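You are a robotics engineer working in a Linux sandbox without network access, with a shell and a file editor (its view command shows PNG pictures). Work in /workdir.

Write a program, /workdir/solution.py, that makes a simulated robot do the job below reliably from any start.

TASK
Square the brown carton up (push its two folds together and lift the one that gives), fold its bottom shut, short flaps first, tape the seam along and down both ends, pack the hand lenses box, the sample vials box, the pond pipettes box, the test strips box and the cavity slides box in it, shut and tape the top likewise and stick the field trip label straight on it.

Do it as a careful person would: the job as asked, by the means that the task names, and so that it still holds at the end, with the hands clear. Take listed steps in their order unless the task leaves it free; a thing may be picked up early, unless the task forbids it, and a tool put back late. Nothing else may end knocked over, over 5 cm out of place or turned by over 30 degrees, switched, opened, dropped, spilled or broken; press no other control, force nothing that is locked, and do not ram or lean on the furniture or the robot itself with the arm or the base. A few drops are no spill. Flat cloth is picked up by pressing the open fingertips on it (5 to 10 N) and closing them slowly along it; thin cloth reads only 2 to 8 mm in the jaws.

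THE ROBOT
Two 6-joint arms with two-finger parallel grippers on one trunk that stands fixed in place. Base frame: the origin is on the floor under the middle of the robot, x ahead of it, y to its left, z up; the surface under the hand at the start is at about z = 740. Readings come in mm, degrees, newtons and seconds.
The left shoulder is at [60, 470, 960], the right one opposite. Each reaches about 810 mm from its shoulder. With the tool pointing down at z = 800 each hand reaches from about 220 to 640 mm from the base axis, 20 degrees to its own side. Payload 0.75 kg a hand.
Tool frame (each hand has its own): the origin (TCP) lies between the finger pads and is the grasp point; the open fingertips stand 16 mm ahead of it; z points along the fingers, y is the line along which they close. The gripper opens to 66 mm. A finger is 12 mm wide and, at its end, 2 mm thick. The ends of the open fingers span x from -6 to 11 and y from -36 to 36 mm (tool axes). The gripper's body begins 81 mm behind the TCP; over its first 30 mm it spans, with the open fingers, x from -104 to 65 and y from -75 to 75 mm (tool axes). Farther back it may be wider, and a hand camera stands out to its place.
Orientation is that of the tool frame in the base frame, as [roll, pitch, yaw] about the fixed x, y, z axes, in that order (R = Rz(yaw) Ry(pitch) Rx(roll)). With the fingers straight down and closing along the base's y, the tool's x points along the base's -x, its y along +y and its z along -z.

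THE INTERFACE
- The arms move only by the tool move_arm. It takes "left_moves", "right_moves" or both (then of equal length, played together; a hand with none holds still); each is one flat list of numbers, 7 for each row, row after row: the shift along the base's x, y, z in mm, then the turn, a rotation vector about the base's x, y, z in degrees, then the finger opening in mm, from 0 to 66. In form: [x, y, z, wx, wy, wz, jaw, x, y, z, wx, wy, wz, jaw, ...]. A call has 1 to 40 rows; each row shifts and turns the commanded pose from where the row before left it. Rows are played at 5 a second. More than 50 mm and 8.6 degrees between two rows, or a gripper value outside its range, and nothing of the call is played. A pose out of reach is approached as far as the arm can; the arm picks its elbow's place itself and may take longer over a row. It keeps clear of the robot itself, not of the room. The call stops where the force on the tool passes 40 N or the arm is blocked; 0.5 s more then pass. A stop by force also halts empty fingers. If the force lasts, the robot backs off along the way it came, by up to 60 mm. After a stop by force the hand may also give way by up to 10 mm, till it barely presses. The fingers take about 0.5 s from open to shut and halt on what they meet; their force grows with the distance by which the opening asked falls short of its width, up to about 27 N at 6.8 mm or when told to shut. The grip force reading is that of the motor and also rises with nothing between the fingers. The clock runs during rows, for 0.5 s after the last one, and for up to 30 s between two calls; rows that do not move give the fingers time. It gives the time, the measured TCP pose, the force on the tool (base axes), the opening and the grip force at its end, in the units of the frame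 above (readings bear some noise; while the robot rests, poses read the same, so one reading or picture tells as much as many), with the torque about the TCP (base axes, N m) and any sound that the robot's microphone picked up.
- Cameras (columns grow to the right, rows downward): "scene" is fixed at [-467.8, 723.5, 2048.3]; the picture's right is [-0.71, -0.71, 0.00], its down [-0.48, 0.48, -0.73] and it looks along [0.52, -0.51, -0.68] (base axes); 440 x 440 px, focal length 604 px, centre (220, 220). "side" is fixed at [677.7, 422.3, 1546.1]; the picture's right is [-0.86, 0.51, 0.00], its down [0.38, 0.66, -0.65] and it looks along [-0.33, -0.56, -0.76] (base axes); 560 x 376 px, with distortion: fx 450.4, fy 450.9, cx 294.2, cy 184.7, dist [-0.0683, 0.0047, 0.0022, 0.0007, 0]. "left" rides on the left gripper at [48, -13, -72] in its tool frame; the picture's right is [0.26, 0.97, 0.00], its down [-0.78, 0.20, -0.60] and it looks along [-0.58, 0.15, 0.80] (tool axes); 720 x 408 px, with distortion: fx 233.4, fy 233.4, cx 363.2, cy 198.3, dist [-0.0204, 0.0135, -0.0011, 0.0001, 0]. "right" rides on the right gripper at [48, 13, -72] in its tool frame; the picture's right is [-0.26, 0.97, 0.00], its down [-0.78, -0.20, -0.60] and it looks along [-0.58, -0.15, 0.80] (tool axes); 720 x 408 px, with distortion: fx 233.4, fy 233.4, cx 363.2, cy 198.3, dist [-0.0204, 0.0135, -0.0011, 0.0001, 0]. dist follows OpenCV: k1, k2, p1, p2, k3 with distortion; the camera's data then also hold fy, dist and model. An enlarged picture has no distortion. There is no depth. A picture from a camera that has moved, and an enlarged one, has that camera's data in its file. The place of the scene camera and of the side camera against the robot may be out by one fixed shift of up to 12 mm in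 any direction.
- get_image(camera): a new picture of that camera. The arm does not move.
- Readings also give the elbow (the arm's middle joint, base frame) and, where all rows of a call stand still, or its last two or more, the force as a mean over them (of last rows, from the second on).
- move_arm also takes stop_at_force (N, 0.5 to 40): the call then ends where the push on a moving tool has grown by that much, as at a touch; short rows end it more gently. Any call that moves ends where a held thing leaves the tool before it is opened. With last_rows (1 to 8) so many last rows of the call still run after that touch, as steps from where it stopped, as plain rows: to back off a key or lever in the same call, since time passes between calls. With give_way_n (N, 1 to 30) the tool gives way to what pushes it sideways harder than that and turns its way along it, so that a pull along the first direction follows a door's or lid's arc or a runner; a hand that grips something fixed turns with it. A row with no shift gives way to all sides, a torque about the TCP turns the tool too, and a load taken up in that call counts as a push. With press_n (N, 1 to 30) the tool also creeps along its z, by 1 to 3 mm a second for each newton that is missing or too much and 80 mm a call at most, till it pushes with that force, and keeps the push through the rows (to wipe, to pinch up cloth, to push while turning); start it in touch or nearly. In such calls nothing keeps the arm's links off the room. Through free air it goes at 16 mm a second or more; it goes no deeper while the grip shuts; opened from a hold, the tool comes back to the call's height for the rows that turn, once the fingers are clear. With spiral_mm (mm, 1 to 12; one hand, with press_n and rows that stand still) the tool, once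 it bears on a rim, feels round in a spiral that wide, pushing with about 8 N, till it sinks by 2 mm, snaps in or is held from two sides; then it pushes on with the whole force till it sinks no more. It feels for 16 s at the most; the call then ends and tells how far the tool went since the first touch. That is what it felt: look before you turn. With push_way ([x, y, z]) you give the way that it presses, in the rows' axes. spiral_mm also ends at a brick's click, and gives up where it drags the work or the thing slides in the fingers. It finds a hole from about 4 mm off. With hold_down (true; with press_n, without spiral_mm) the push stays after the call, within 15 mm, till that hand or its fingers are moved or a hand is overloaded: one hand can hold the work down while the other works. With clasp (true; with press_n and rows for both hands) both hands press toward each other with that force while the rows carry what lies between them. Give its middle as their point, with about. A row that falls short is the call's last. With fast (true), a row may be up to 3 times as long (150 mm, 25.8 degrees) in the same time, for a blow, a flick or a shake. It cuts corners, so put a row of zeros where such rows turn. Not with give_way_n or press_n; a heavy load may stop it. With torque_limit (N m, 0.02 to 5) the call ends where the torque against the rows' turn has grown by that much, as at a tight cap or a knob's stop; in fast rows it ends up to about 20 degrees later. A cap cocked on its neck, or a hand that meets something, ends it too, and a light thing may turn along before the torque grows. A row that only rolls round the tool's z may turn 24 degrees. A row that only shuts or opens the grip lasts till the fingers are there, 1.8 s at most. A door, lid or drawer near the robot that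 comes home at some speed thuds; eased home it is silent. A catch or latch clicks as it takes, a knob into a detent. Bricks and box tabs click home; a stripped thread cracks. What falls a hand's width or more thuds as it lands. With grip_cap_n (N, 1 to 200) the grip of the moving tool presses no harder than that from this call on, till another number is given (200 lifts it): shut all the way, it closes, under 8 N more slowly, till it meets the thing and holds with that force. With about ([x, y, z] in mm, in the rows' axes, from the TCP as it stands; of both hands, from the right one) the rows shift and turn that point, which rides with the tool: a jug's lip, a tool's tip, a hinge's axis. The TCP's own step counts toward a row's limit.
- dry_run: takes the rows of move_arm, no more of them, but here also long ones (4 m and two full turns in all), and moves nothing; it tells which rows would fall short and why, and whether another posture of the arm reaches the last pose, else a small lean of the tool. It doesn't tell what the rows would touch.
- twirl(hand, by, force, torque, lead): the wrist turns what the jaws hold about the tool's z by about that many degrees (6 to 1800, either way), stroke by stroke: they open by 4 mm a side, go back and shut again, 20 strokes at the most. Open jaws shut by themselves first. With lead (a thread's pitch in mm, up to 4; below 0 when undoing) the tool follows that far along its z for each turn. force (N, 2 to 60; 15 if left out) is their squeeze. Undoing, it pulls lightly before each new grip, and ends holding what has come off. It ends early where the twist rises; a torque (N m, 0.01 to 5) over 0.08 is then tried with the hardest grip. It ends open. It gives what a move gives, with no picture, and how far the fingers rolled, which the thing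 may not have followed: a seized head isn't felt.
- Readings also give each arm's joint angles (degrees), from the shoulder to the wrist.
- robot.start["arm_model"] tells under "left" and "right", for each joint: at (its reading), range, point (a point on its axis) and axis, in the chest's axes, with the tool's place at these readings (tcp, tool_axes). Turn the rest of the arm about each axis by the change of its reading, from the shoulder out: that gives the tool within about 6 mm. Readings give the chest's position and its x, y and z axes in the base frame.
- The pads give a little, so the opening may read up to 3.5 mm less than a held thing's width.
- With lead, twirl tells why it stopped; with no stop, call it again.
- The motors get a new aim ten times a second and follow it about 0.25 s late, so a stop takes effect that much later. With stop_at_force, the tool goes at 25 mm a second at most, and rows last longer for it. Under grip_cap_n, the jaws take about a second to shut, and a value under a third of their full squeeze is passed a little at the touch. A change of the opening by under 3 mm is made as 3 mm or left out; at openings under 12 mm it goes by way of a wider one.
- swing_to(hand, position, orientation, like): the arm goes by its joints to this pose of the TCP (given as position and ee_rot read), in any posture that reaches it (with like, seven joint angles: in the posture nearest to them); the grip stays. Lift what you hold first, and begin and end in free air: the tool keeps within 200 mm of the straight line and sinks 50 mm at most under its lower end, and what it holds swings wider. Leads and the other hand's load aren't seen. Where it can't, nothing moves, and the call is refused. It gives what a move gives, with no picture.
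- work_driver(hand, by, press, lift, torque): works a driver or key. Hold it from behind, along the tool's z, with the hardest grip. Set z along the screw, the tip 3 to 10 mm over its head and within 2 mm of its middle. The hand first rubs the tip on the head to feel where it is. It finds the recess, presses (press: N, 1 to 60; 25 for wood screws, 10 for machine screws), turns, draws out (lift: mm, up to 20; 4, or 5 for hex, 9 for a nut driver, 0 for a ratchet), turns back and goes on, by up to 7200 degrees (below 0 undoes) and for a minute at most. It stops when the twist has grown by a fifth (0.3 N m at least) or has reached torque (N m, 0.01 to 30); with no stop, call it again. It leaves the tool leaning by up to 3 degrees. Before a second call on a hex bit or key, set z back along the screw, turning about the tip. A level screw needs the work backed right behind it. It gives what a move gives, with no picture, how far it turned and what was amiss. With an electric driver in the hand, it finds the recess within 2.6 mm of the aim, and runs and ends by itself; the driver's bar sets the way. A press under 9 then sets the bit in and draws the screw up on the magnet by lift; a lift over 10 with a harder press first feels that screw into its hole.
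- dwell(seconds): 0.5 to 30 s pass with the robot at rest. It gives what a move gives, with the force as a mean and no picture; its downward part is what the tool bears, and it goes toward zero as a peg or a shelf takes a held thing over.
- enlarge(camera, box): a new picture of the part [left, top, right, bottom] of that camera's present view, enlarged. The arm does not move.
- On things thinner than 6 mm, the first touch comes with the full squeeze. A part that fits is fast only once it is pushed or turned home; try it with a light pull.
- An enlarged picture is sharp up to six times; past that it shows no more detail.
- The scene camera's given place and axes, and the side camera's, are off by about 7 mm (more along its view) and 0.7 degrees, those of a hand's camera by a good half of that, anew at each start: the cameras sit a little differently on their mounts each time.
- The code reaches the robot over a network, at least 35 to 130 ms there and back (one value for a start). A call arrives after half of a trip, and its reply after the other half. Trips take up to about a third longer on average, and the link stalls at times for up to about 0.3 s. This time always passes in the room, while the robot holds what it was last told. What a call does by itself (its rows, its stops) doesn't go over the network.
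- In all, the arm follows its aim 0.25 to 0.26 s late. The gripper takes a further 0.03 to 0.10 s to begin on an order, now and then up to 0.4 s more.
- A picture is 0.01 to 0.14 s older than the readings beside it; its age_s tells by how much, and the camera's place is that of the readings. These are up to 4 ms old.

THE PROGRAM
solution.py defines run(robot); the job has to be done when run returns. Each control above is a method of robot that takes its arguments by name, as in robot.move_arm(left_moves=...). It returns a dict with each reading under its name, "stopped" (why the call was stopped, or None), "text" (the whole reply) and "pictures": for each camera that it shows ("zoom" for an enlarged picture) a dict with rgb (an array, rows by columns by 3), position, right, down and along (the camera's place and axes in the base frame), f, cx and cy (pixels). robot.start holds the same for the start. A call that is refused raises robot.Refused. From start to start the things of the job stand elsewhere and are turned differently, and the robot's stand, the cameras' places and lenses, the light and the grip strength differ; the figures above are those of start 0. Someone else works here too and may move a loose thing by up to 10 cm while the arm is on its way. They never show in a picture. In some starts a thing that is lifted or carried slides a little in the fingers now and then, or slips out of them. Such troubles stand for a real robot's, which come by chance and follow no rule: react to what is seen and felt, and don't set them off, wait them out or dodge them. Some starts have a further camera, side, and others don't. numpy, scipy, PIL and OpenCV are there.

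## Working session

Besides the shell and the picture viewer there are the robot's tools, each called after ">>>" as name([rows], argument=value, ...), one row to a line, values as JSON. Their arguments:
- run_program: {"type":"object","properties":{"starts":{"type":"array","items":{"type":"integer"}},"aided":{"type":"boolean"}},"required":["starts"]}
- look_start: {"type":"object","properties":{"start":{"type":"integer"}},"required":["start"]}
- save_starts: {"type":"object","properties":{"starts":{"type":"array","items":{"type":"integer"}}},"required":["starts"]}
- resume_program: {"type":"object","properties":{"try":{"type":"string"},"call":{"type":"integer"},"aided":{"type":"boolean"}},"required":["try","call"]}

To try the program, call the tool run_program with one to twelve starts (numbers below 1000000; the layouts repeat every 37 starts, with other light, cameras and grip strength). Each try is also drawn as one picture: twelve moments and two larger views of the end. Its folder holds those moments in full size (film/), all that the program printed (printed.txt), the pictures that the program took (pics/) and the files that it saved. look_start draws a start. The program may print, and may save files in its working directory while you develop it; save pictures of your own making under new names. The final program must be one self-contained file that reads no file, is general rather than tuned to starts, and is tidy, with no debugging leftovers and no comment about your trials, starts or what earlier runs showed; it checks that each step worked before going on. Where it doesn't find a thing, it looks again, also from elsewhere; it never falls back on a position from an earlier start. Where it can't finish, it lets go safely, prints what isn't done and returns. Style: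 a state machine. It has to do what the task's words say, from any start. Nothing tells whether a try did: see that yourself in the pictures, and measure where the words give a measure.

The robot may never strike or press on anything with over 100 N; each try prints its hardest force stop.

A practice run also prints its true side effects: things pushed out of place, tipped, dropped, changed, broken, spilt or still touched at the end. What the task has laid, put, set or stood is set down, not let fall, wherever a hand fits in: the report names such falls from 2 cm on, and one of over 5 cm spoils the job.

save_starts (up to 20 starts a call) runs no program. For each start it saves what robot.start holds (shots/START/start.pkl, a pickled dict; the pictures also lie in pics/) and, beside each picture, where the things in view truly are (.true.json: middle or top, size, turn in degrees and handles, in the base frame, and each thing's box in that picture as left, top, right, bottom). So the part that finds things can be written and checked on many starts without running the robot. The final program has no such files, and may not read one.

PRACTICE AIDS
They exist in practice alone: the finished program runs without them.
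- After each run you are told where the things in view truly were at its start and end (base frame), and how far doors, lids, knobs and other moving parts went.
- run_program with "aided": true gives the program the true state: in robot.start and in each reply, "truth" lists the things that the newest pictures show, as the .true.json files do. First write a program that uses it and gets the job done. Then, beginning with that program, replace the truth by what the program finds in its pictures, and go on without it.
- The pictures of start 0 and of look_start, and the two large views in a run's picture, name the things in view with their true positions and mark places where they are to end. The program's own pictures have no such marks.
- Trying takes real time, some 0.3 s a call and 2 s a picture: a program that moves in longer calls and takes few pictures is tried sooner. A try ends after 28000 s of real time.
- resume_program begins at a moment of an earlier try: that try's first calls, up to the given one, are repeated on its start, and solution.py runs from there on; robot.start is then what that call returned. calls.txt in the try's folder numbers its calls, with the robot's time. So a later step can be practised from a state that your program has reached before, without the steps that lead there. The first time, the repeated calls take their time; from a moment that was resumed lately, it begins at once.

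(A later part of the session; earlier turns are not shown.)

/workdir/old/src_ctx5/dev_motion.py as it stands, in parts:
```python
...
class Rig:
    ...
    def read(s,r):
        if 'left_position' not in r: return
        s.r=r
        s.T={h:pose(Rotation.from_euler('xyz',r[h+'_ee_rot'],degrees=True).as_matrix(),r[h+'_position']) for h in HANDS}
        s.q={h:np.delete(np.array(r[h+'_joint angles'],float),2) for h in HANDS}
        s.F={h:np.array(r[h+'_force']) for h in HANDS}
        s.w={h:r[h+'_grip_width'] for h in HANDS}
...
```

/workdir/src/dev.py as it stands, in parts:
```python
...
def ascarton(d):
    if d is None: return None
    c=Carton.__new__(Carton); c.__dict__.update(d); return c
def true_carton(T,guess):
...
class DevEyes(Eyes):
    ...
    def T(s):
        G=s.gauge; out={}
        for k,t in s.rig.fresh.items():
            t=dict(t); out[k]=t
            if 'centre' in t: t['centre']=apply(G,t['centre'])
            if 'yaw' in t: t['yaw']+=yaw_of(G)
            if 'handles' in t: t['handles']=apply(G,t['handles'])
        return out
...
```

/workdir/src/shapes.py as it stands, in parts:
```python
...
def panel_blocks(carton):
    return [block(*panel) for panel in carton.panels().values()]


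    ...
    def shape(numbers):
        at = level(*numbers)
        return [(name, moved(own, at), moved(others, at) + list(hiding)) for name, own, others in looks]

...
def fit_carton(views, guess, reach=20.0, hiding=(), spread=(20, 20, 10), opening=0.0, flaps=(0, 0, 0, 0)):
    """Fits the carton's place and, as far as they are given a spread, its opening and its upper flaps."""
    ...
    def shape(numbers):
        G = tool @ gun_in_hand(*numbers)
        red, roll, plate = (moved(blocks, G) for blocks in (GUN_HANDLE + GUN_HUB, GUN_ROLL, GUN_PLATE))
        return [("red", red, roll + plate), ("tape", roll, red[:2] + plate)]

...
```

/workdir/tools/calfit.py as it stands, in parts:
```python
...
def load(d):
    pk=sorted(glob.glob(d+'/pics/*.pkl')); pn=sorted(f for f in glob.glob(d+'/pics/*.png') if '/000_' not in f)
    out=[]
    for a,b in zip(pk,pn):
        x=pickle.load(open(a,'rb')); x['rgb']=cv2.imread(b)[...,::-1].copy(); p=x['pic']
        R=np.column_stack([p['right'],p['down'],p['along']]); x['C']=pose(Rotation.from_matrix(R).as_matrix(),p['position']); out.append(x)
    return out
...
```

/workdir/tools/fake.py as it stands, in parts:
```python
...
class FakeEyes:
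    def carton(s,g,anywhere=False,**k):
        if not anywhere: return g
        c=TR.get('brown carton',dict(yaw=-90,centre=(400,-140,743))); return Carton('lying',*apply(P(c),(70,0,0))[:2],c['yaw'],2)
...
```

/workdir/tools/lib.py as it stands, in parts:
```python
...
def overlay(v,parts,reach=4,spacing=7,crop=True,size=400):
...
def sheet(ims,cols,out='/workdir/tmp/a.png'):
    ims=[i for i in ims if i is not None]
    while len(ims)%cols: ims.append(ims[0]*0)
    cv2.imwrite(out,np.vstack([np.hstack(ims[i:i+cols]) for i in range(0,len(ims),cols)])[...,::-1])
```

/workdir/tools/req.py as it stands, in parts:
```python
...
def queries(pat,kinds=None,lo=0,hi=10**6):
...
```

```bash
cd /workdir && sed -n '1,$p' runs/094_start20/log.txt | cut -c1-175
```

```text
== survey 0 t0
   cal 2823 0.2 0.94
   C #32 LRLRLR 1975 0.88 d0.3 ly [ 356.4 -223.6  -66.3    2. ] [0 0 0 0] | err [-3.1  0.5 -0.3  0. ] [0 0 0 0] 
   hand lenses  #32 LRLRLR 494 0.93 d0.5 [274.4  88.8 756.  119. ] | err [ 0.4 -2.2  0.  -1. ] 
   sample vials #32 LRLRLR 681 0.89 d0.5 [496.6 124.  757.  102.5] | err [-0.4 -3.   0.   0.5] 
   pond pipette #32 LRLRLR 439 0.82 d0.4 [316.9 185.  754.   -4. ] | err [-0.1 -3.   0.   0. ] 
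   test strips  #32 LRLRLR 143 0.80 d1.1 [246.2 301.2 753.    0.1] | err [-0.8 -2.8  0.   0.1] 
   cavity slide #32 LRLRLR 377 0.73 d0.7 [ 405.9   76.8  751.  -100.9] | err [-1.1 -3.2  0.   0.1] 
   red tape gun #32 LRLRLR 648 0.89 d0.6 [ 344.  -549.6  769.    11.4] | err [-6.   0.4  0.   0.4] 
   field trip l #32 LRLRLR 595 0.52 d0.5 [ 599.1 -100.8  815.2  -58.7] | err [-3.9 -3.8  0.2  0.3] 
   mat [ 344.4 -207.4   -0.4  740.5] 1500 0.57 [0.3 0.3 0.1 0.2]
   gauge -0.4 [-3.  -2.3  0. ]
   fixed scene [ 2.1 20.   5.8  3.1  0.6  3.2] 779 0.73 [3.1 3.  1.  2.6 2.1 3. ]
   fixed side [-9.6  2.3  7.5  0.1  4.   1.8] 817 0.81 [2.  2.4 2.  2.5 2.4 3.7]
== clear_site 38 t0
   hand lenses  #42 Lscsi 140 0.93 d0.8 [273.6  89.4 756.  119.1] | err [ 0.7  0.1  0.  -0.5] 
   pick hand lenses [-1.3 -0.4 -0.6]
   held #48 L 53 0.88 d1.5 [-0.2  0.9  0.9 -0.  -1.1  0. ] | true [0.5 0.6 0.3] 0
   put hand lenses [-1.4  0.5 -0.9]
   hand lenses  #56 Lscsi 163 0.94 d0.7 [389.5 269.5 756.  148.5] | err [-0.5  0.1  0.  -0.1] 
   cavity slide #60 Lscsi 114 0.89 d0.8 [ 413.2   75.1  751.  -101. ] | err [ 7.5 -2.2  0.   0.4] 
   pick cavity slides [ 0.3  0.3 -0.6]
   held #66 L 47 0.77 d2.6 [ 0.8  1.   0.6 -0.  -2.5 -0. ] | true [1.1 0.8 1.5] 0
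   put cavity slides [-1.6  0.8 -1.9]
   cavity slide #74 Lscsi 116 0.82 d0.8 [508.7 230.2 751.  152.1] | err [-0.1  0.6  0.   0.5] 
   sample vials #78 Lscsi 155 0.91 d0.8 [496.4 124.2 757.  102.2] | err [0.4 0.5 0.  0.6] 
   pick sample vials [-0.2  0.1 -1.5]
   held #85 L 73 0.94 d1.4 [-0.8  0.2 -3.  -0.  -0.9  0. ] | true [-1.   0.6 -3.8] 1
   put sample vials [-0.1  0.2  2.8]
   sample vials #93 Lscsi 175 0.94 d0.7 [471.5 349.2 757.  163.8] | err [-0.1  0.3  0.   0.2] 
== drag_carton 94 t134
   C #98 Rscsi 251 0.93 d0.9 ly [ 355.3 -223.6  -66.2    2. ] [0 0 0 0] | err [-1.   2.6  0.3  0. ] [0 0 0 0] 
   C #104 Rscsi 266 0.89 d0.9 ly [ 357.4 -200.2  -81.8    2. ] [0 0 0 0] | err [0.3 1.3 0.4 0. ] [0 0 0 0] 
   C #109 LRscsi 299 0.93 d0.7 ly [ 357.2 -199.9  -82.     2. ] [0 0 0 0] | err [0.  1.5 0.2 0. ] [0 0 0 0] 
   C #115 Rscsi 245 0.88 d0.9 ly [ 351.5 -195.5  -88.5    2. ] [0 0 0 0] | err [-0.   3.4  0.2  0. ] [0 0 0 0] 
== open_carton 115 t0
   C #121 LRscsi 276 0.86 d0.9 ly [ 350.6 -196.2  -88.5    2. ] [0 0 0 0] | err [-1.   2.7  0.1  0. ] [0 0 0 0] 
   span 348.06 12.8 0.36 5.12
   C #139 LRscsi 314 0.83 d0.9 ly [ 351.7 -135.4  -89.7   74.6] [0 0 0 0] | err [ 0.5  2.8  0.2 -2. ] [0 0 0 0] 
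== stand_bottom_up 139 t0
   C #145 LRscsi 400 0.84 d0.8 ly [ 351.5 -135.5  -89.7   74.2] [0 0 0 0] | err [ 0.1  2.7 -0.  -2.4] [0 0 0 0] 
   C #155 LRscsi 303 0.77 d0.8 bo [ 320.9 -159.   -89.4   89.2] [-3  3  4 -1] | err [ 1.9  4.1 -0.6  0.7] [-3  0  0  0] 
== brace_carton 155 t0
   C #160 LRscsi 380 0.82 d0.7 bo [ 323.9 -161.4  -88.7   88.8] [-2  5  4  2] | err [4.9 1.7 0.1 0.3] [0 0 0 0] 
   C #170 LRscsi 335 0.86 d0.6 bo [ 317.1 -165.2  -88.8   82.3] [ 1  3 28  3] | err [ 0.6 -0.5 -0.3 -0.4] [-2  0 24  0] 
== fold_short_flaps 170 t0
   C #176 LRscsi 277 0.84 d0.8 bo [ 318.  -164.9  -89.    82.3] [-3  2 25  3] | err [ 1.5 -0.3 -0.6 -0.4] [-2  0 24  0] 
   C #184 LRscsi 81 0.23 d1.6 NONE | true [ 316.  -163.9  -88.6   87.2] [ -2   0 100  96] 
   tip [  0.3  23.2 -29.2]
   C #189 LRscsi 151 0.56 d0.8 bo [ 319.  -158.3  -88.5   82.3] [ -2   0 100 113] | err [-0.5  4.8  0.  -4.9] [ -2   0 101 108] 
   C #195 LRscsi 214 0.65 d1.0 bo [ 320.4 -157.3  -88.    82.3] [  4  -1 100 114] | err [-2.5  3.7  0.1 -5.1] [ -2   0 100 108] 
== fold_near_flap 195 t0
   pinch left 2.3
   PEEK 202 Bb=-6 Bt=5 Bw=93 Fb=74 Lb=98 Lw=87 Rb=105 Rw=87
   C #208 LRscsi 59 0.14 d1.2 NONE | true [ 322.7 -159.1  -87.6   88.1] [75 -1 89 88] 
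== fold_far_flap 208 t0
   pinch right 2.3
== check_flaps 222 t322
   C #226 LRscsi 226 0.70 d1.1 bo [ 314.2 -156.8  -88.7   82.3] [81 82 92 89] | err [-1.9  3.1  0.1 -5.8] [88 88 90 90] 
   proud -2.77
== fetch_gun 226 t0
   red tape gun #231 LRscsi 222 0.91 d1.0 [ 344.  -550.7  769.    10.7] | err [-0.3  1.5  0.   0.1] 
   hang #240 LRscsi 224 0.45 d0.7 [5.3 1.9 0.8 7.8 0.9] | true [4.4 0. ] roller err [ 2.9 10.4  8.2]
   hang #245 LRscsi 245 0.44 d0.8 [5.4 2.4 1.1 7.6 0.9] | true [4.5 0.7] roller err [ 3.7 10.5  6.9]
   hang #250 LRscsi 257 0.45 d0.7 [8.7 1.2 1.  7.  1.1] | true [7.4 0.4] roller err [4.2 7.  6.5]
   hang #255 LRscsi 313 0.53 d0.5 [23.3  0.7 -0.2  4.5  0.2] | true [22.9  0.3] roller err [1.6 5.  4.3]
== tape_seam 256 t353
   hang #260 Rscsi 221 0.66 d0.9 [22.7 -0.2  1.8  4.2  0.3] | true [23.2 -0.5] roller err [-1.4  2.7  4.1]
   C #264 LRscsi 226 0.67 d0.9 bo [ 315.4 -155.9  -89.    82.3] [90 90 90 90] | err [-0.6  4.1 -0.2 -5.8] [90 89 90 90] 
   roll 266 (-129.0, -46, 83) w 21.5 [23.2 -0.5] [-125.    -2.9  -43. ]
268 t366 r p[ 303.6  -33.1 1097.3] e[-6.6  5.7 -5.9] F[ -4.  -6. -10.] w22.6  heard=rip
   roll 269 (-121.0, -46, 83, 6) w 22.6 [22.8  5.8] [-117.3    0.3  -45.3]
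270 t368 r p[ 303.5  -52.3 1136. ] e[-6.6  7.7 -9. ] F[ 6. 21.  4.] w22.6  heard=rip
   roll 271 (-121.0, -4, 78, 6) w 22.6 [22.8  5.8] [-117.1    0.7   -5.5]
272 t372 r p[ 301.5  -99.9 1153.5] e[-0.3  0.3 -2.1] F[ 5. 11.  6.] w21.8  heard=rip
   roll 273 (-86, 14.0, 75, 6, 85) w 21.8 [22.9  0.8] [-84.8  -0.8  12.6]
274 t377 l p[ 258.1 -117.   911.7] e[ 5.  -2.  18.8] F[-2. 10. 16.] w0.0  heard=rip
275 t385 r p[ 307.4 -466.5 1006.9] e[-0.3  1.7 -1.2] F[-4.  7.  1.] w22.0  heard=rip, rip, rip, rip, rip
   roll 276 (90, 14.0, 14, 6, 90) w 22.0 [23.5  2.7] [91.7 -5.3 13.1]
   hang #280 LRscsi 245 0.47 d0.7 [23.2 -0.3  1.   4.3  0.6] | true [23.5  2.7] roller err [ -1.1 -11.5   2.5]
   C #284 LRscsi 164 0.55 d1.2 bo [ 315.6 -156.7  -89.7   82.3] [90 90 90 90] | err [-2.4  2.5 -0.2 -5.8] [90 90 90 90] 
   roll 286 (127, -20, 12) w 21.5 [22.9 -0.4] [127.9   1.  -15.8]
287 t394 r p[ 298.2 -500.5  963. ] e[ 0.3 -4.7 -5.3] F[  4. -10.  -8.] w22.3  heard=rip
   roll 288 (121.0, -26, 14, 4.5, 180) w 22.3 [21.8 -4.7] [123.3   6.3 -25.2]
   roll 290 (121.0, -50, 25, 4.5, 180) w 22.6 [21.2 -4.9] [122.1   9.9 -47.8]
291 t402 r p[ 298.5 -365.9 1077.1] e[  2.2 -10.5  -4.6] F[ 1. -6. -8.] w22.6  heard=snap
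   roll 292 (123.0, -54, 62, 4.5, 180) w 22.6 [21.  -5.4] [127.3  14.3 -48.7]
   roll 294 (181.0, 20, 70) w 22.6 [21.3 -6.1] [206.1   5.1  13.8]
== put_gun_back 295 t406
   red tape gun #303 LRscsi 267 0.74 d0.8 [ 348.4 -550.9  769.    11. ] | err [0.1 1.4 0.  0.4] 
== check_tape 303 t0
   C #313 scsiLRscsi 590 0.66 d0.8 bo [ 317.2 -153.5  -90.    82.3] [92 91 78 89] | err [-1.7  6.  -1.1 -5.8] [90 90 90 90] 
   tape the left wall (array([0.1, 0.1, 0.1, 0.1, 0.1, 0.1]), array([4., 4., 4., 4., 4., 4.]))
   tape the seam (array([0.4, 0.4, 0.4, 0.4, 0.4, 0.4, 0.3, 0.4, 0.4, 0.4, 0.4, 0.4, 0.4, 0.3]), array([7., 7., 7., 7., 7., 7., 7., 7., 7., 7., 7., 7., 7., 7.]))
   tape the right wall (array([0.4, 0.6, 0.6, 0.5, 0.6, 0.5]), array([3. , 2. , 2. , 3. , 3. , 2.5]))
== turn_upright 313 t0
   C #321 LRscsi 244 0.62 d0.9 bo [ 324.  -161.8  -87.1   86.2] [83 90 90 91] | err [ 5.1 -2.2  1.8 -1.9] [90 90 90 90] 
   C #332 LRscsi 311 0.81 d0.9 up [ 348.  -155.9  -88.7   87.9] [-2  5  5  1] | err [ 4.5  2.8 -0.1 -0.3] [2 0 0 0] 
== splay_flaps 332 t0
   C #338 LRscsi 293 0.80 d0.8 up [ 348.  -155.6  -88.4   87.9] [0 5 4 2] | err [ 4.4  3.1  0.1 -0.3] [2 0 0 0] 
   C #345 LRscsi 308 0.74 d0.8 up [ 345.9 -150.8  -88.3   87.9] [  1   5 -27 -43] | err [ 3.6  0.4  0.5 -0.3] [  2   0 -28 -38] 
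   C #351 LRscsi 311 0.78 d0.7 up [ 346.8 -152.5  -88.8   87.9] [  1   5 -30 -54] | err [ 4.7 -1.2 -0.  -0.3] [  2   0 -28 -38] 
   C #358 LRscsi 267 0.84 d0.8 up [ 334.1 -146.7  -88.3   87.9] [-30 -51 -24 -39] | err [ 0.2  1.9 -0.3 -0.3] [-31 -49 -28 -38] 
== pack_boxes 358 t0
   hand lenses  #363 Lscsi 162 0.93 d0.7 [389.2 269.6 756.  148.5] | err [-0.9  0.1  0.  -0.1] 
   pick hand lenses [-1.4  0.1 -1.9]
   held #370 L 59 0.94 d1.3 [-1.7 -1.   3.3  0.  -0.9  0. ] | true [-3.2 -2.4  5.1] 1
   put hand lenses [-1.   0.5 -2.3]
   hand lenses  #378 Lscsi 111 1.00 d0.7 [268.   72.5 756.  -94.9] | err [ 0.3 -1.8  0.   0.5] 
   hand lenses  #383 Rscsi 124 0.99 d0.7 [268.2  75.6 756.  -95.2] | err [0.5 1.3 0.  0.2] 
   pick hand lenses [-0.1  1.3  0.4]
   C #390 scsi 221 0.84 d1.3 up [ 334.5 -145.5  -88.3   87.9] [-28 -52 -23 -39] | err [ 0.6  3.1 -0.3 -0.3] [-31 -49 -28 -39] 
   held #392 R 68 0.85 d1.4 [-1.3 -0.2 -0.8  0.   0.4 -0. ] | true [0.8 2.4 1.4] 0
   put hand lenses [-0.3 -1.4 -1.9]
   C #400 Rscsi 236 0.85 d1.0 up [ 333.9 -146.3  -88.6   87.9] [-28 -52 -25 -39] | err [ 0.   2.2 -0.5 -0.3] [-31 -49 -28 -39] 
   PEEK 401 Bb=90 Bt=-31 Bw=92 Fb=90 Ft=-49 Lb=90 Lt=-28 Lw=88 hand[-38.2  -0.5 -69. ]t0
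== pack_boxes 401 t0
   sample vials #406 Lscsi 175 0.94 d0.7 [471.5 349.4 757.  163.9] | err [-0.2  0.5  0.   0.3] 
   pick sample vials [-1.  -0.4 -1.7]
   held #412 L 74 0.95 d1.3 [-1.2 -1.3  2.5 -0.  -0.2 -0. ] | true [-2.3 -2.5  4.3] 0
   put sample vials [-0.7  1.9 -2.8]
   sample vials #420 Lscsi 123 1.00 d0.7 [268.1  73.6 757.  -94.8] | err [ 0.4 -0.7  0.   0.6] 
   sample vials #425 Rscsi 119 0.98 d0.7 [268.2  76.2 757.  -95. ] | err [0.5 1.9 0.  0.4] 
   pick sample vials [ 0.2 -0.5 -0. ]
   C #432 scsi 193 0.76 d1.4 up [ 332.8 -146.   -88.3   87.9] [-28 -54 -23 -38] | err [-1.1  2.5 -0.2 -0.3] [-31 -49 -28 -38] 
433 t617 r p[269.8  81.1 843.6] e[-68.9 256.9 -66.9] F[3. 7. 2.] w29.3 stopped in row 1 (right hand): the held thing left the tool; the commanded pose is now the measured one
!! TROUBLE pack_boxes 433 a move fell short: stopped in row 1 (right hand): the held thing left the tool; the commanded pose is now the measured one
   PEEK 434 Bb=90 Bt=-31 Bw=92 Fb=90 Ft=-49 Lb=90 Lt=-28 Lw=88 hand[-37.8   0.8 -69. ]t0
== take_stock 434 t0
!! TROUBLE take_stock 434 the right arm cannot reach [270.  81. 910.]
   PEEK 435 Bb=90 Bt=-31 Bw=92 Fb=90 Ft=-49 Lb=90 Lt=-28 Lw=88 hand[-37.8   0.8 -69. ]t0
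== take_stock 435 t0
!! TROUBLE take_stock 435 the right arm cannot reach [270.  81. 910.]
   PEEK 436 Bb=90 Bt=-31 Bw=92 Fb=90 Ft=-49 Lb=90 Lt=-28 Lw=88 hand[-37.8   0.8 -69. ]t0
```

```bash
cd /workdir && grep -nE "^   C |TROUB|pick|held|span|tip|pinch|proud|tape|heard" runs/094_start11/log.txt | cut -d: -f2- | cut -c1-150 | sed -n '5,$p' | grep -vE "held|^[0-9]+ t" | head -60; tail -6 runs/094_start11/log.txt | cut -c1-150
python3 - <<'E'
import pickle,cv2,numpy as np
ims=[]
for r,n in (('094_start8',113),('094_start8',145),('094_start11',509),('094_start20',306),('094_start20',310),('094_start20',311)):
    im=pickle.load(open(f'/workdir/runs/{r}/pics/v{n:04d}.pkl','rb'))['rgb']; k=min(480/im.shape[1],320/im.shape[0]); im=cv2.resize(im,None,fx=k,fy=k,interpolation=cv2.INTER_AREA)[:320,:480]; o=np.zeros((320,480,3),'uint8'); o[:im.shape[0],:im.shape[1]]=im; ims.append(o)
cv2.imwrite('/workdir/tmp/a.png',np.vstack([np.hstack(ims[:3]),np.hstack(ims[3:])])[...,::-1])
E
```

```text
   pick cavity slides [-0.4  0.2  0.5]
   pick test strips [-2.9 -1.8 -1.2]
   pick hand lenses [-1.1  0.4 -1.8]
!! TROUBLE clear_site 113 the sample vials box is not where it was
   C #118 Rscsi 284 0.91 d0.9 ly [ 380.5 -303.4 -107.5    1.3] [ 0 10 20  0] | err [ 1.  -1.2  0.1 -0.7] [ 0  0 20  0] 
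   pick sample vials [-0.9 -0.3  0.4]
   pick sample vials [ 0.4 -0.2 -6. ]
   C #177 Rscsi 268 0.90 d0.8 ly [ 380.7 -303.6 -107.4    1.3] [ 0 10 20  0] | err [ 1.2 -1.4  0.3 -0.7] [0 0 0 0] 
   C #183 Rscsi 296 0.93 d0.8 ly [ 356.2 -198.   -90.7    1.3] [ 0 10 20  0] | err [ 0.7 -1.   0.9 -0.7] [0 0 0 0] 
   C #189 LRscsi 412 0.91 d0.8 ly [ 356.9 -196.7  -91.3    1.3] [ 0 10 20  0] | err [ 1.7  0.2  0.4 -0.7] [0 0 0 0] 
   span 348.92 12.77 1.69 6.24
   C #207 LRscsi 356 0.86 d0.8 ly [ 354.5 -143.8  -95.1   76.4] [ 0 10 20  0] | err [ 1.  -1.5  0.2  0.3] [0 0 0 0] 
   C #213 LRscsi 499 0.77 d0.7 ly [ 354.  -140.4  -95.1   75. ] [ 0 10 20  0] | err [ 0.3  2.   0.1 -1.1] [ 0 10  0  0] 
   C #223 LRscsi 398 0.92 d0.7 bo [ 329.9 -162.4  -89.8   87.6] [-3  3  1  0] | err [ 1.9 -1.   0.5 -0.5] [-3  0  0  0] 
   C #228 LRscsi 452 0.90 d0.6 bo [ 330.8 -163.7  -89.7   87.3] [-3  3 -1  0] | err [ 2.7 -2.1  0.6 -0.8] [0 0 0 0] 
   C #238 LRscsi 361 0.84 d0.6 bo [ 319.6 -166.   -88.7   82.8] [-4  2 24  0] | err [ 1.8 -2.1  0.5 -0.5] [-2  0 22  0] 
   C #244 LRscsi 317 0.89 d0.7 bo [ 320.4 -167.7  -89.    82.8] [-5  2 21  1] | err [ 2.6 -3.7  0.3 -0.5] [-2  0 22  0] 
   C #252 LRscsi 47 0.10 d1.3 NONE | true [ 317.6 -164.8  -88.1   88.2] [ -2   0 111  97] 
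   tip [ -0.8  25.1 -27.3]
   C #257 LRscsi 181 0.69 d1.0 bo [ 319.8 -161.9  -88.7   82.8] [ -3  -1 100 102] | err [ 0.2 -2.7 -0.4 -4.3] [ -1   0 110 113] 
   C #263 LRscsi 245 0.73 d0.9 bo [ 320.3 -162.2  -88.3   82.8] [ -2  -2  97 105] | err [ 0.4 -3.1 -0.5 -4.4] [ -1  -1  97 112] 
   pinch left 2.4
   C #276 LRscsi 193 0.57 d0.9 bo [ 320.5 -162.8  -81.5   82.8] [72 -4 67 87] | err [-7.2 -1.5  5.4 -5.4] [74  0 89 88] 
!! TROUBLE fold_near_flap 276 the near flap does not lie over the short ones
   C #284 scsi 272 0.94 d1.3 NONE | true [ 306.6 -119.4 -103.    88.2] [36  0 67 83] 
   C #288 scsiRscsi 570 0.91 d0.8 bo [ 308.6 -121.3 -103.4   87.5] [32  2 76 82] | err [ 1.8 -1.9 -0.2 -0.7] [36  0 87 83] 
   C #312 LRscsi 393 0.89 d0.7 bo [ 309.2 -119.1 -103.2   87.9] [33  2 76 82] | err [ 2.3  0.4  0.  -0.3] [36  2 87 83] 
   C #322 LRscsi 394 0.91 d0.7 bo [ 322.1 -164.8  -90.1   88.2] [32  1 76 82] | err [ 2.1 -1.8  0.4 -0.6] [34  1 86 83] 
   C #327 scsi 261 0.88 d1.3 NONE | true [ 319.9 -163.   -90.5   88.8] [34  0 86 83] 
   C #331 scsiRscsi 618 0.91 d0.8 bo [ 322.4 -164.1  -90.6   88.3] [30  2 85 80] | err [ 2.4 -1.1 -0.1 -0.5] [34  0 86 83] 
   pinch left 2.4
   C #360 LRscsi 348 0.82 d0.8 bo [ 322.5 -163.3  -90.1   88.3] [70 -5 88 84] | err [-1.  -0.2 -0.5 -0.6] [73  0 89 88] res 6
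   pinch right 2.4
   C #378 LRscsi 339 0.96 d1.0 bo [ 319.1 -167.3  -90.7   88.3] [76 86 80 82] | err [-0.6 -2.4  0.   1. ] [87 87 90 90] 
   proud 2.16
   red tape gun #383 LRscsi 284 0.89 d1.0 [ 465.4 -632.9  769.    15.9] | err [ 0.3 -1.   0.   0.9] 
== tape_seam 398 t492
   C #406 LRscsi 357 0.99 d0.8 bo [ 319.  -167.1  -91.2   88.3] [90 90 90 90] | err [-0.7 -2.2 -0.4  1. ] [89 88 90 90] 
   C #426 LRscsi 253 0.61 d1.1 bo [ 323.  -165.   -90.8   88.3] [90 90 90 90] | err [0.2 1.5 0.1 1. ] [90 90 90 90] 
   red tape gun #445 LRscsi 431 0.92 d0.7 [ 472.8 -631.4  769.    16.4] | err [ 1.7 -0.6  0.   0.4] 
== check_tape 445 t0
   C #455 scsiLRscsi 976 0.82 d0.6 bo [ 329.3 -161.   -85.6   88.3] [109  87  76  77] | err [-0.1 -1.6 -0.2  0.9] [90 90 90 90] 
   tape the left wall (array([0.1, 0.1, 0. , 0. , 0. , 0. ]), array([4., 4., 4., 4., 4., 4.]))
   tape the seam (array([0.5, 0.5, 0.5, 0.5, 0.5, 0.5, 0.5, 0.4, 0.5, 0.5, 0.5, 0.5, 0.5, 0.5]), array([7., 7., 7., 7., 7., 7., 7., 7., 7., 7., 7., 7.
   tape the right wall (array([0.5, 0.5, 0.5, 0.5, 0.5, 0.6]), array([5., 3., 3., 5., 3., 3.]))
   C #463 LRscsi 415 0.88 d0.7 bo [ 330.9 -161.2  -85.1   86.5] [84 92 89 89] | err [ 1.5 -1.8  0.4 -0.9] [90 90 90 90] 
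   C #474 LRscsi 353 0.91 d0.9 up [ 345.7 -157.4  -89.7   88.2] [ 1  1  0 -1] | err [ 1.  -0.7  0.   0.8] [1 0 0 0] 
   C #480 LRscsi 325 0.94 d0.8 up [ 346.6 -156.7  -89.6   88.2] [0 1 0 1] | err [ 1.9 -0.2  0.1  0.8] [1 0 0 0] 
   C #487 LRscsi 405 0.92 d0.7 up [ 345.2 -153.7  -90.1   88.2] [  0   1 -27 -35] | err [ 1.3 -0.9  0.3  0.8] [  1   0 -26 -36] 
   C #493 LRscsi 313 0.87 d0.7 up [ 344.3 -152.7  -89.8   88.2] [  1   0 -27 -36] | err [ 0.5 -0.   0.7  0.8] [  1   0 -26 -36] 
   C #500 LRscsi 427 0.90 d0.6 up [ 347.5 -152.1  -89.6   88.2] [-35 -48 -27 -35] | err [ 1.1 -0.7  0.8  0.8] [-35 -48 -26 -36] 
   pick hand lenses [-2.2  2.   7.1]
!! TROUBLE pack_boxes 508 the fingers have landed on the hand lenses box
   C #500 LRscsi 427 0.90 d0.6 up [ 347.5 -152.1  -89.6   88.2] [-35 -48 -27 -35] | err [ 1.1 -0.7  0.8  0.8] [-35 -48 -26 -36] 
== pack_boxes 500 t0
   hand lenses  #505 Lscsi 160 0.94 d0.7 [282.6 313.1 756.  143.9] | err [-1.1  1.   0.  -0.1] 
   pick hand lenses [-2.2  2.   7.1]
!! TROUBLE pack_boxes 508 the fingers have landed on the hand lenses box
   PEEK 509 Bt=-35 Ft=-48 Lb=90 Lt=-26 Lw=87 Rw=87
```

View /workdir/tmp/a.png

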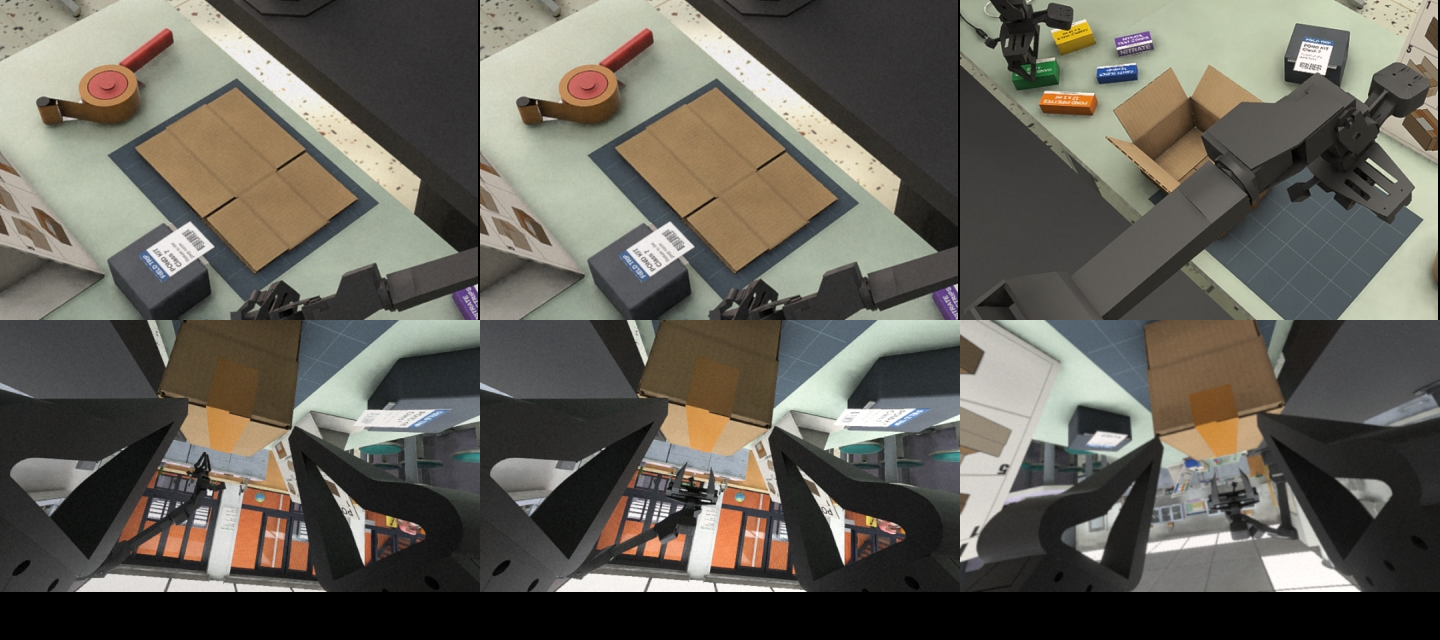

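```bash
cd /workdir && cat > tmp/q1.py <<'E'
import sys; exec(open('/workdir/tools/req.py').read())
ims=[]
for pat,n0 in zip(sys.argv[1::2],map(int,sys.argv[2::2])):
  for run,n,kind,a,e in queries(pat,['carton'],n0,n0):
    g=ascarton(a[0]); t,_=true_carton(e.T(),g); print(a[1],g.upper,t.upper,t.opening)
    f=fit_carton(e.seen,g,flaps=np.full(4,8.)); print(f.hits,f.share,f.carton.upper)
    ims+=[overlay(v,[('card',panel_blocks(t),[])],size=360) for v in e.seen]
sheet(ims,4)
E
python3 tmp/q1.py 094_start11 252 094_start11 276 094_start20 208
```

```text
{'doubt': 5.0} {'near': np.float64(-4.862375349284514), 'far': np.float64(2.123964153393849), 'left': np.float64(100.0), 'right': np.float64(100.0)} {'near': np.float64(-1.5), 'far': np.float64(0.0), 'left': np.float64(111.1), 'right': np.float64(97.0)} 88.2
140 0.5263157894736842 {'near': np.float64(-4.5558849950739635), 'far': np.float64(2.668304557095591), 'left': np.float64(103.09804496208605), 'right': np.float64(100.60825530417581)}
{'doubt': 5.0, 'flaps': 25.0} {'near': np.float64(78.0), 'far': np.float64(-1.9576701776922771), 'left': np.float64(88.0), 'right': np.float64(88.0)} {'near': np.float64(74.1), 'far': np.float64(-0.5), 'left': np.float64(89.1), 'right': np.float64(88.1)} 88.2
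204 0.591304347826087 {'near': np.float64(73.05424286478778), 'far': np.float64(-4.350972026036275), 'left': np.float64(83.03876161993087), 'right': np.float64(87.4707557848902)}
{'doubt': 5.0, 'flaps': 25.0} {'near': np.float64(78.0), 'far': np.float64(-1.174769509076971), 'left': np.float64(88.0), 'right': np.float64(88.0)} {'near': np.float64(74.8), 'far': np.float64(-1.4), 'left': np.float64(89.1), 'right': np.float64(88.1)} 88.1
229 0.5558252427184466 {'near': np.float64(76.66416055257329), 'far': np.float64(-1.1590298676986992), 'left': np.float64(89.48064140076917), 'right': np.float64(89.30716018832146)}
```

View /workdir/tmp/a.png

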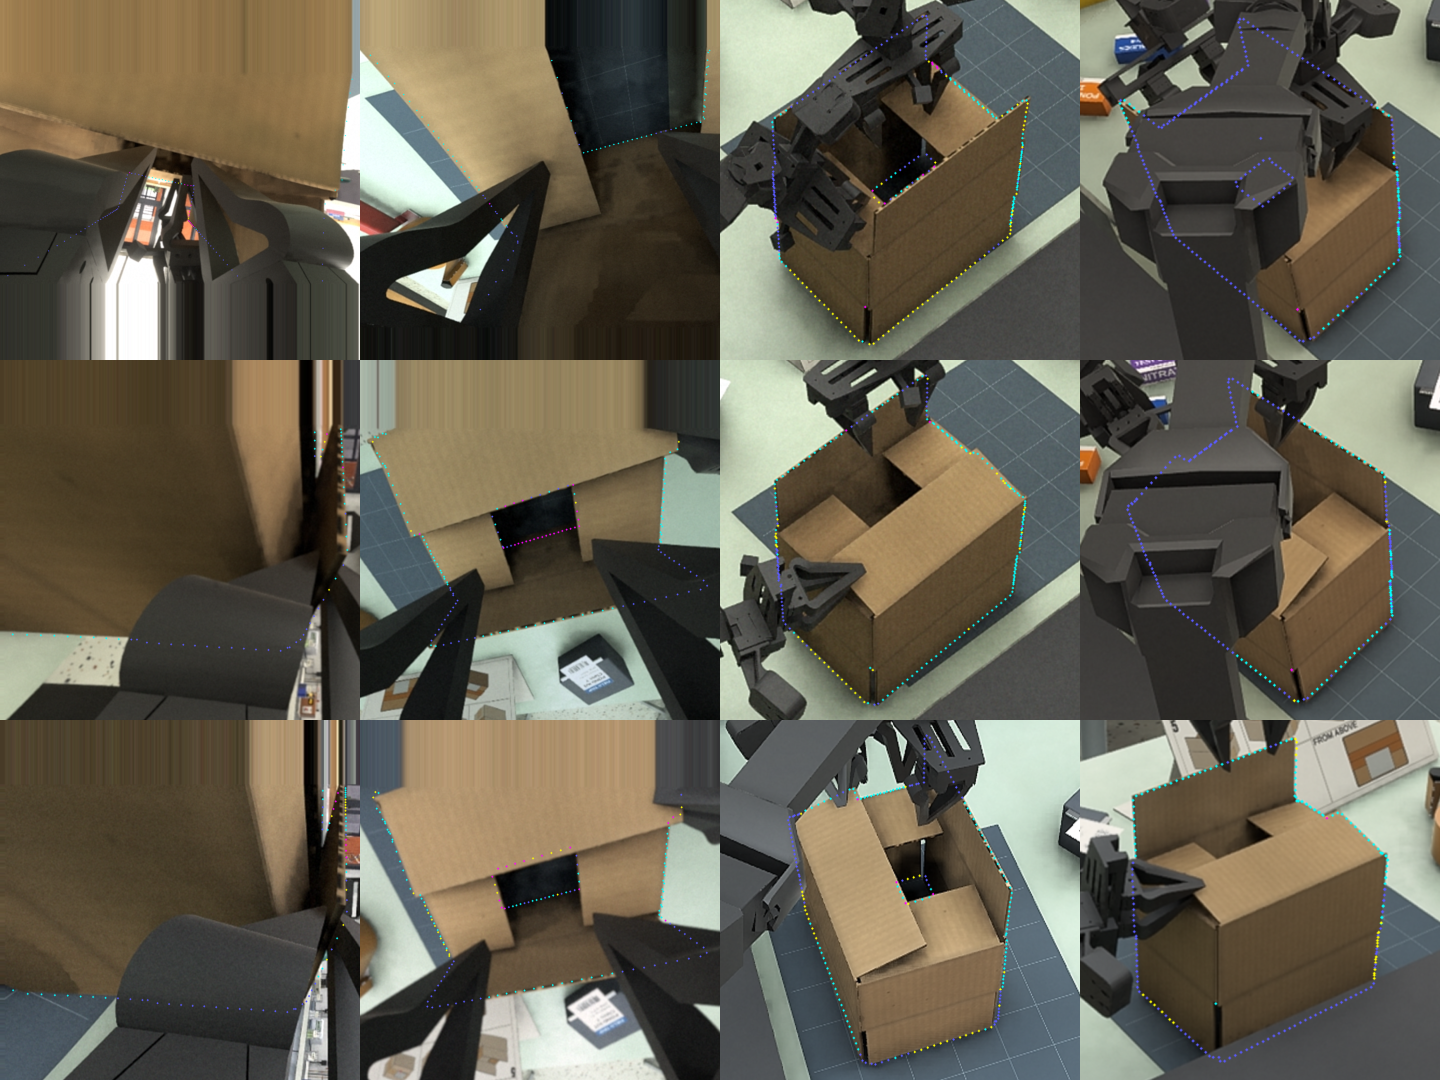

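```bash
cd /workdir && wc -l src/*.py && cat tools/mk.sh
```

```text
   129 src/dev.py
   161 src/eyes.py
     7 src/head.py
   749 src/job.py
   188 src/kin.py
    97 src/model.py
   195 src/moves.py
   180 src/rig.py
    97 src/room.py
   150 src/shapes.py
   190 src/sight.py
   132 src/view.py
   112 src/worker.py
  2387 total
#!/bin/bash
# build dev solution.py: mk.sh 'python args for start()'  or  mk.sh exp/X.py
cd /workdir/src; cat head.py kin.py rig.py view.py room.py model.py moves.py sight.py shapes.py eyes.py worker.py job.py dev.py > ../solution.py; cd ..
if [ -f "$1" ]; then cat "$1" >> solution.py; else printf 'def run(robot):\n    play(*start(robot,%s))\n' "$1" >> solution.py; fi
python3 -c "import ast;ast.parse(open('solution.py').read())"; python3 -m pyflakes solution.py 2>/dev/null | grep undefined
```

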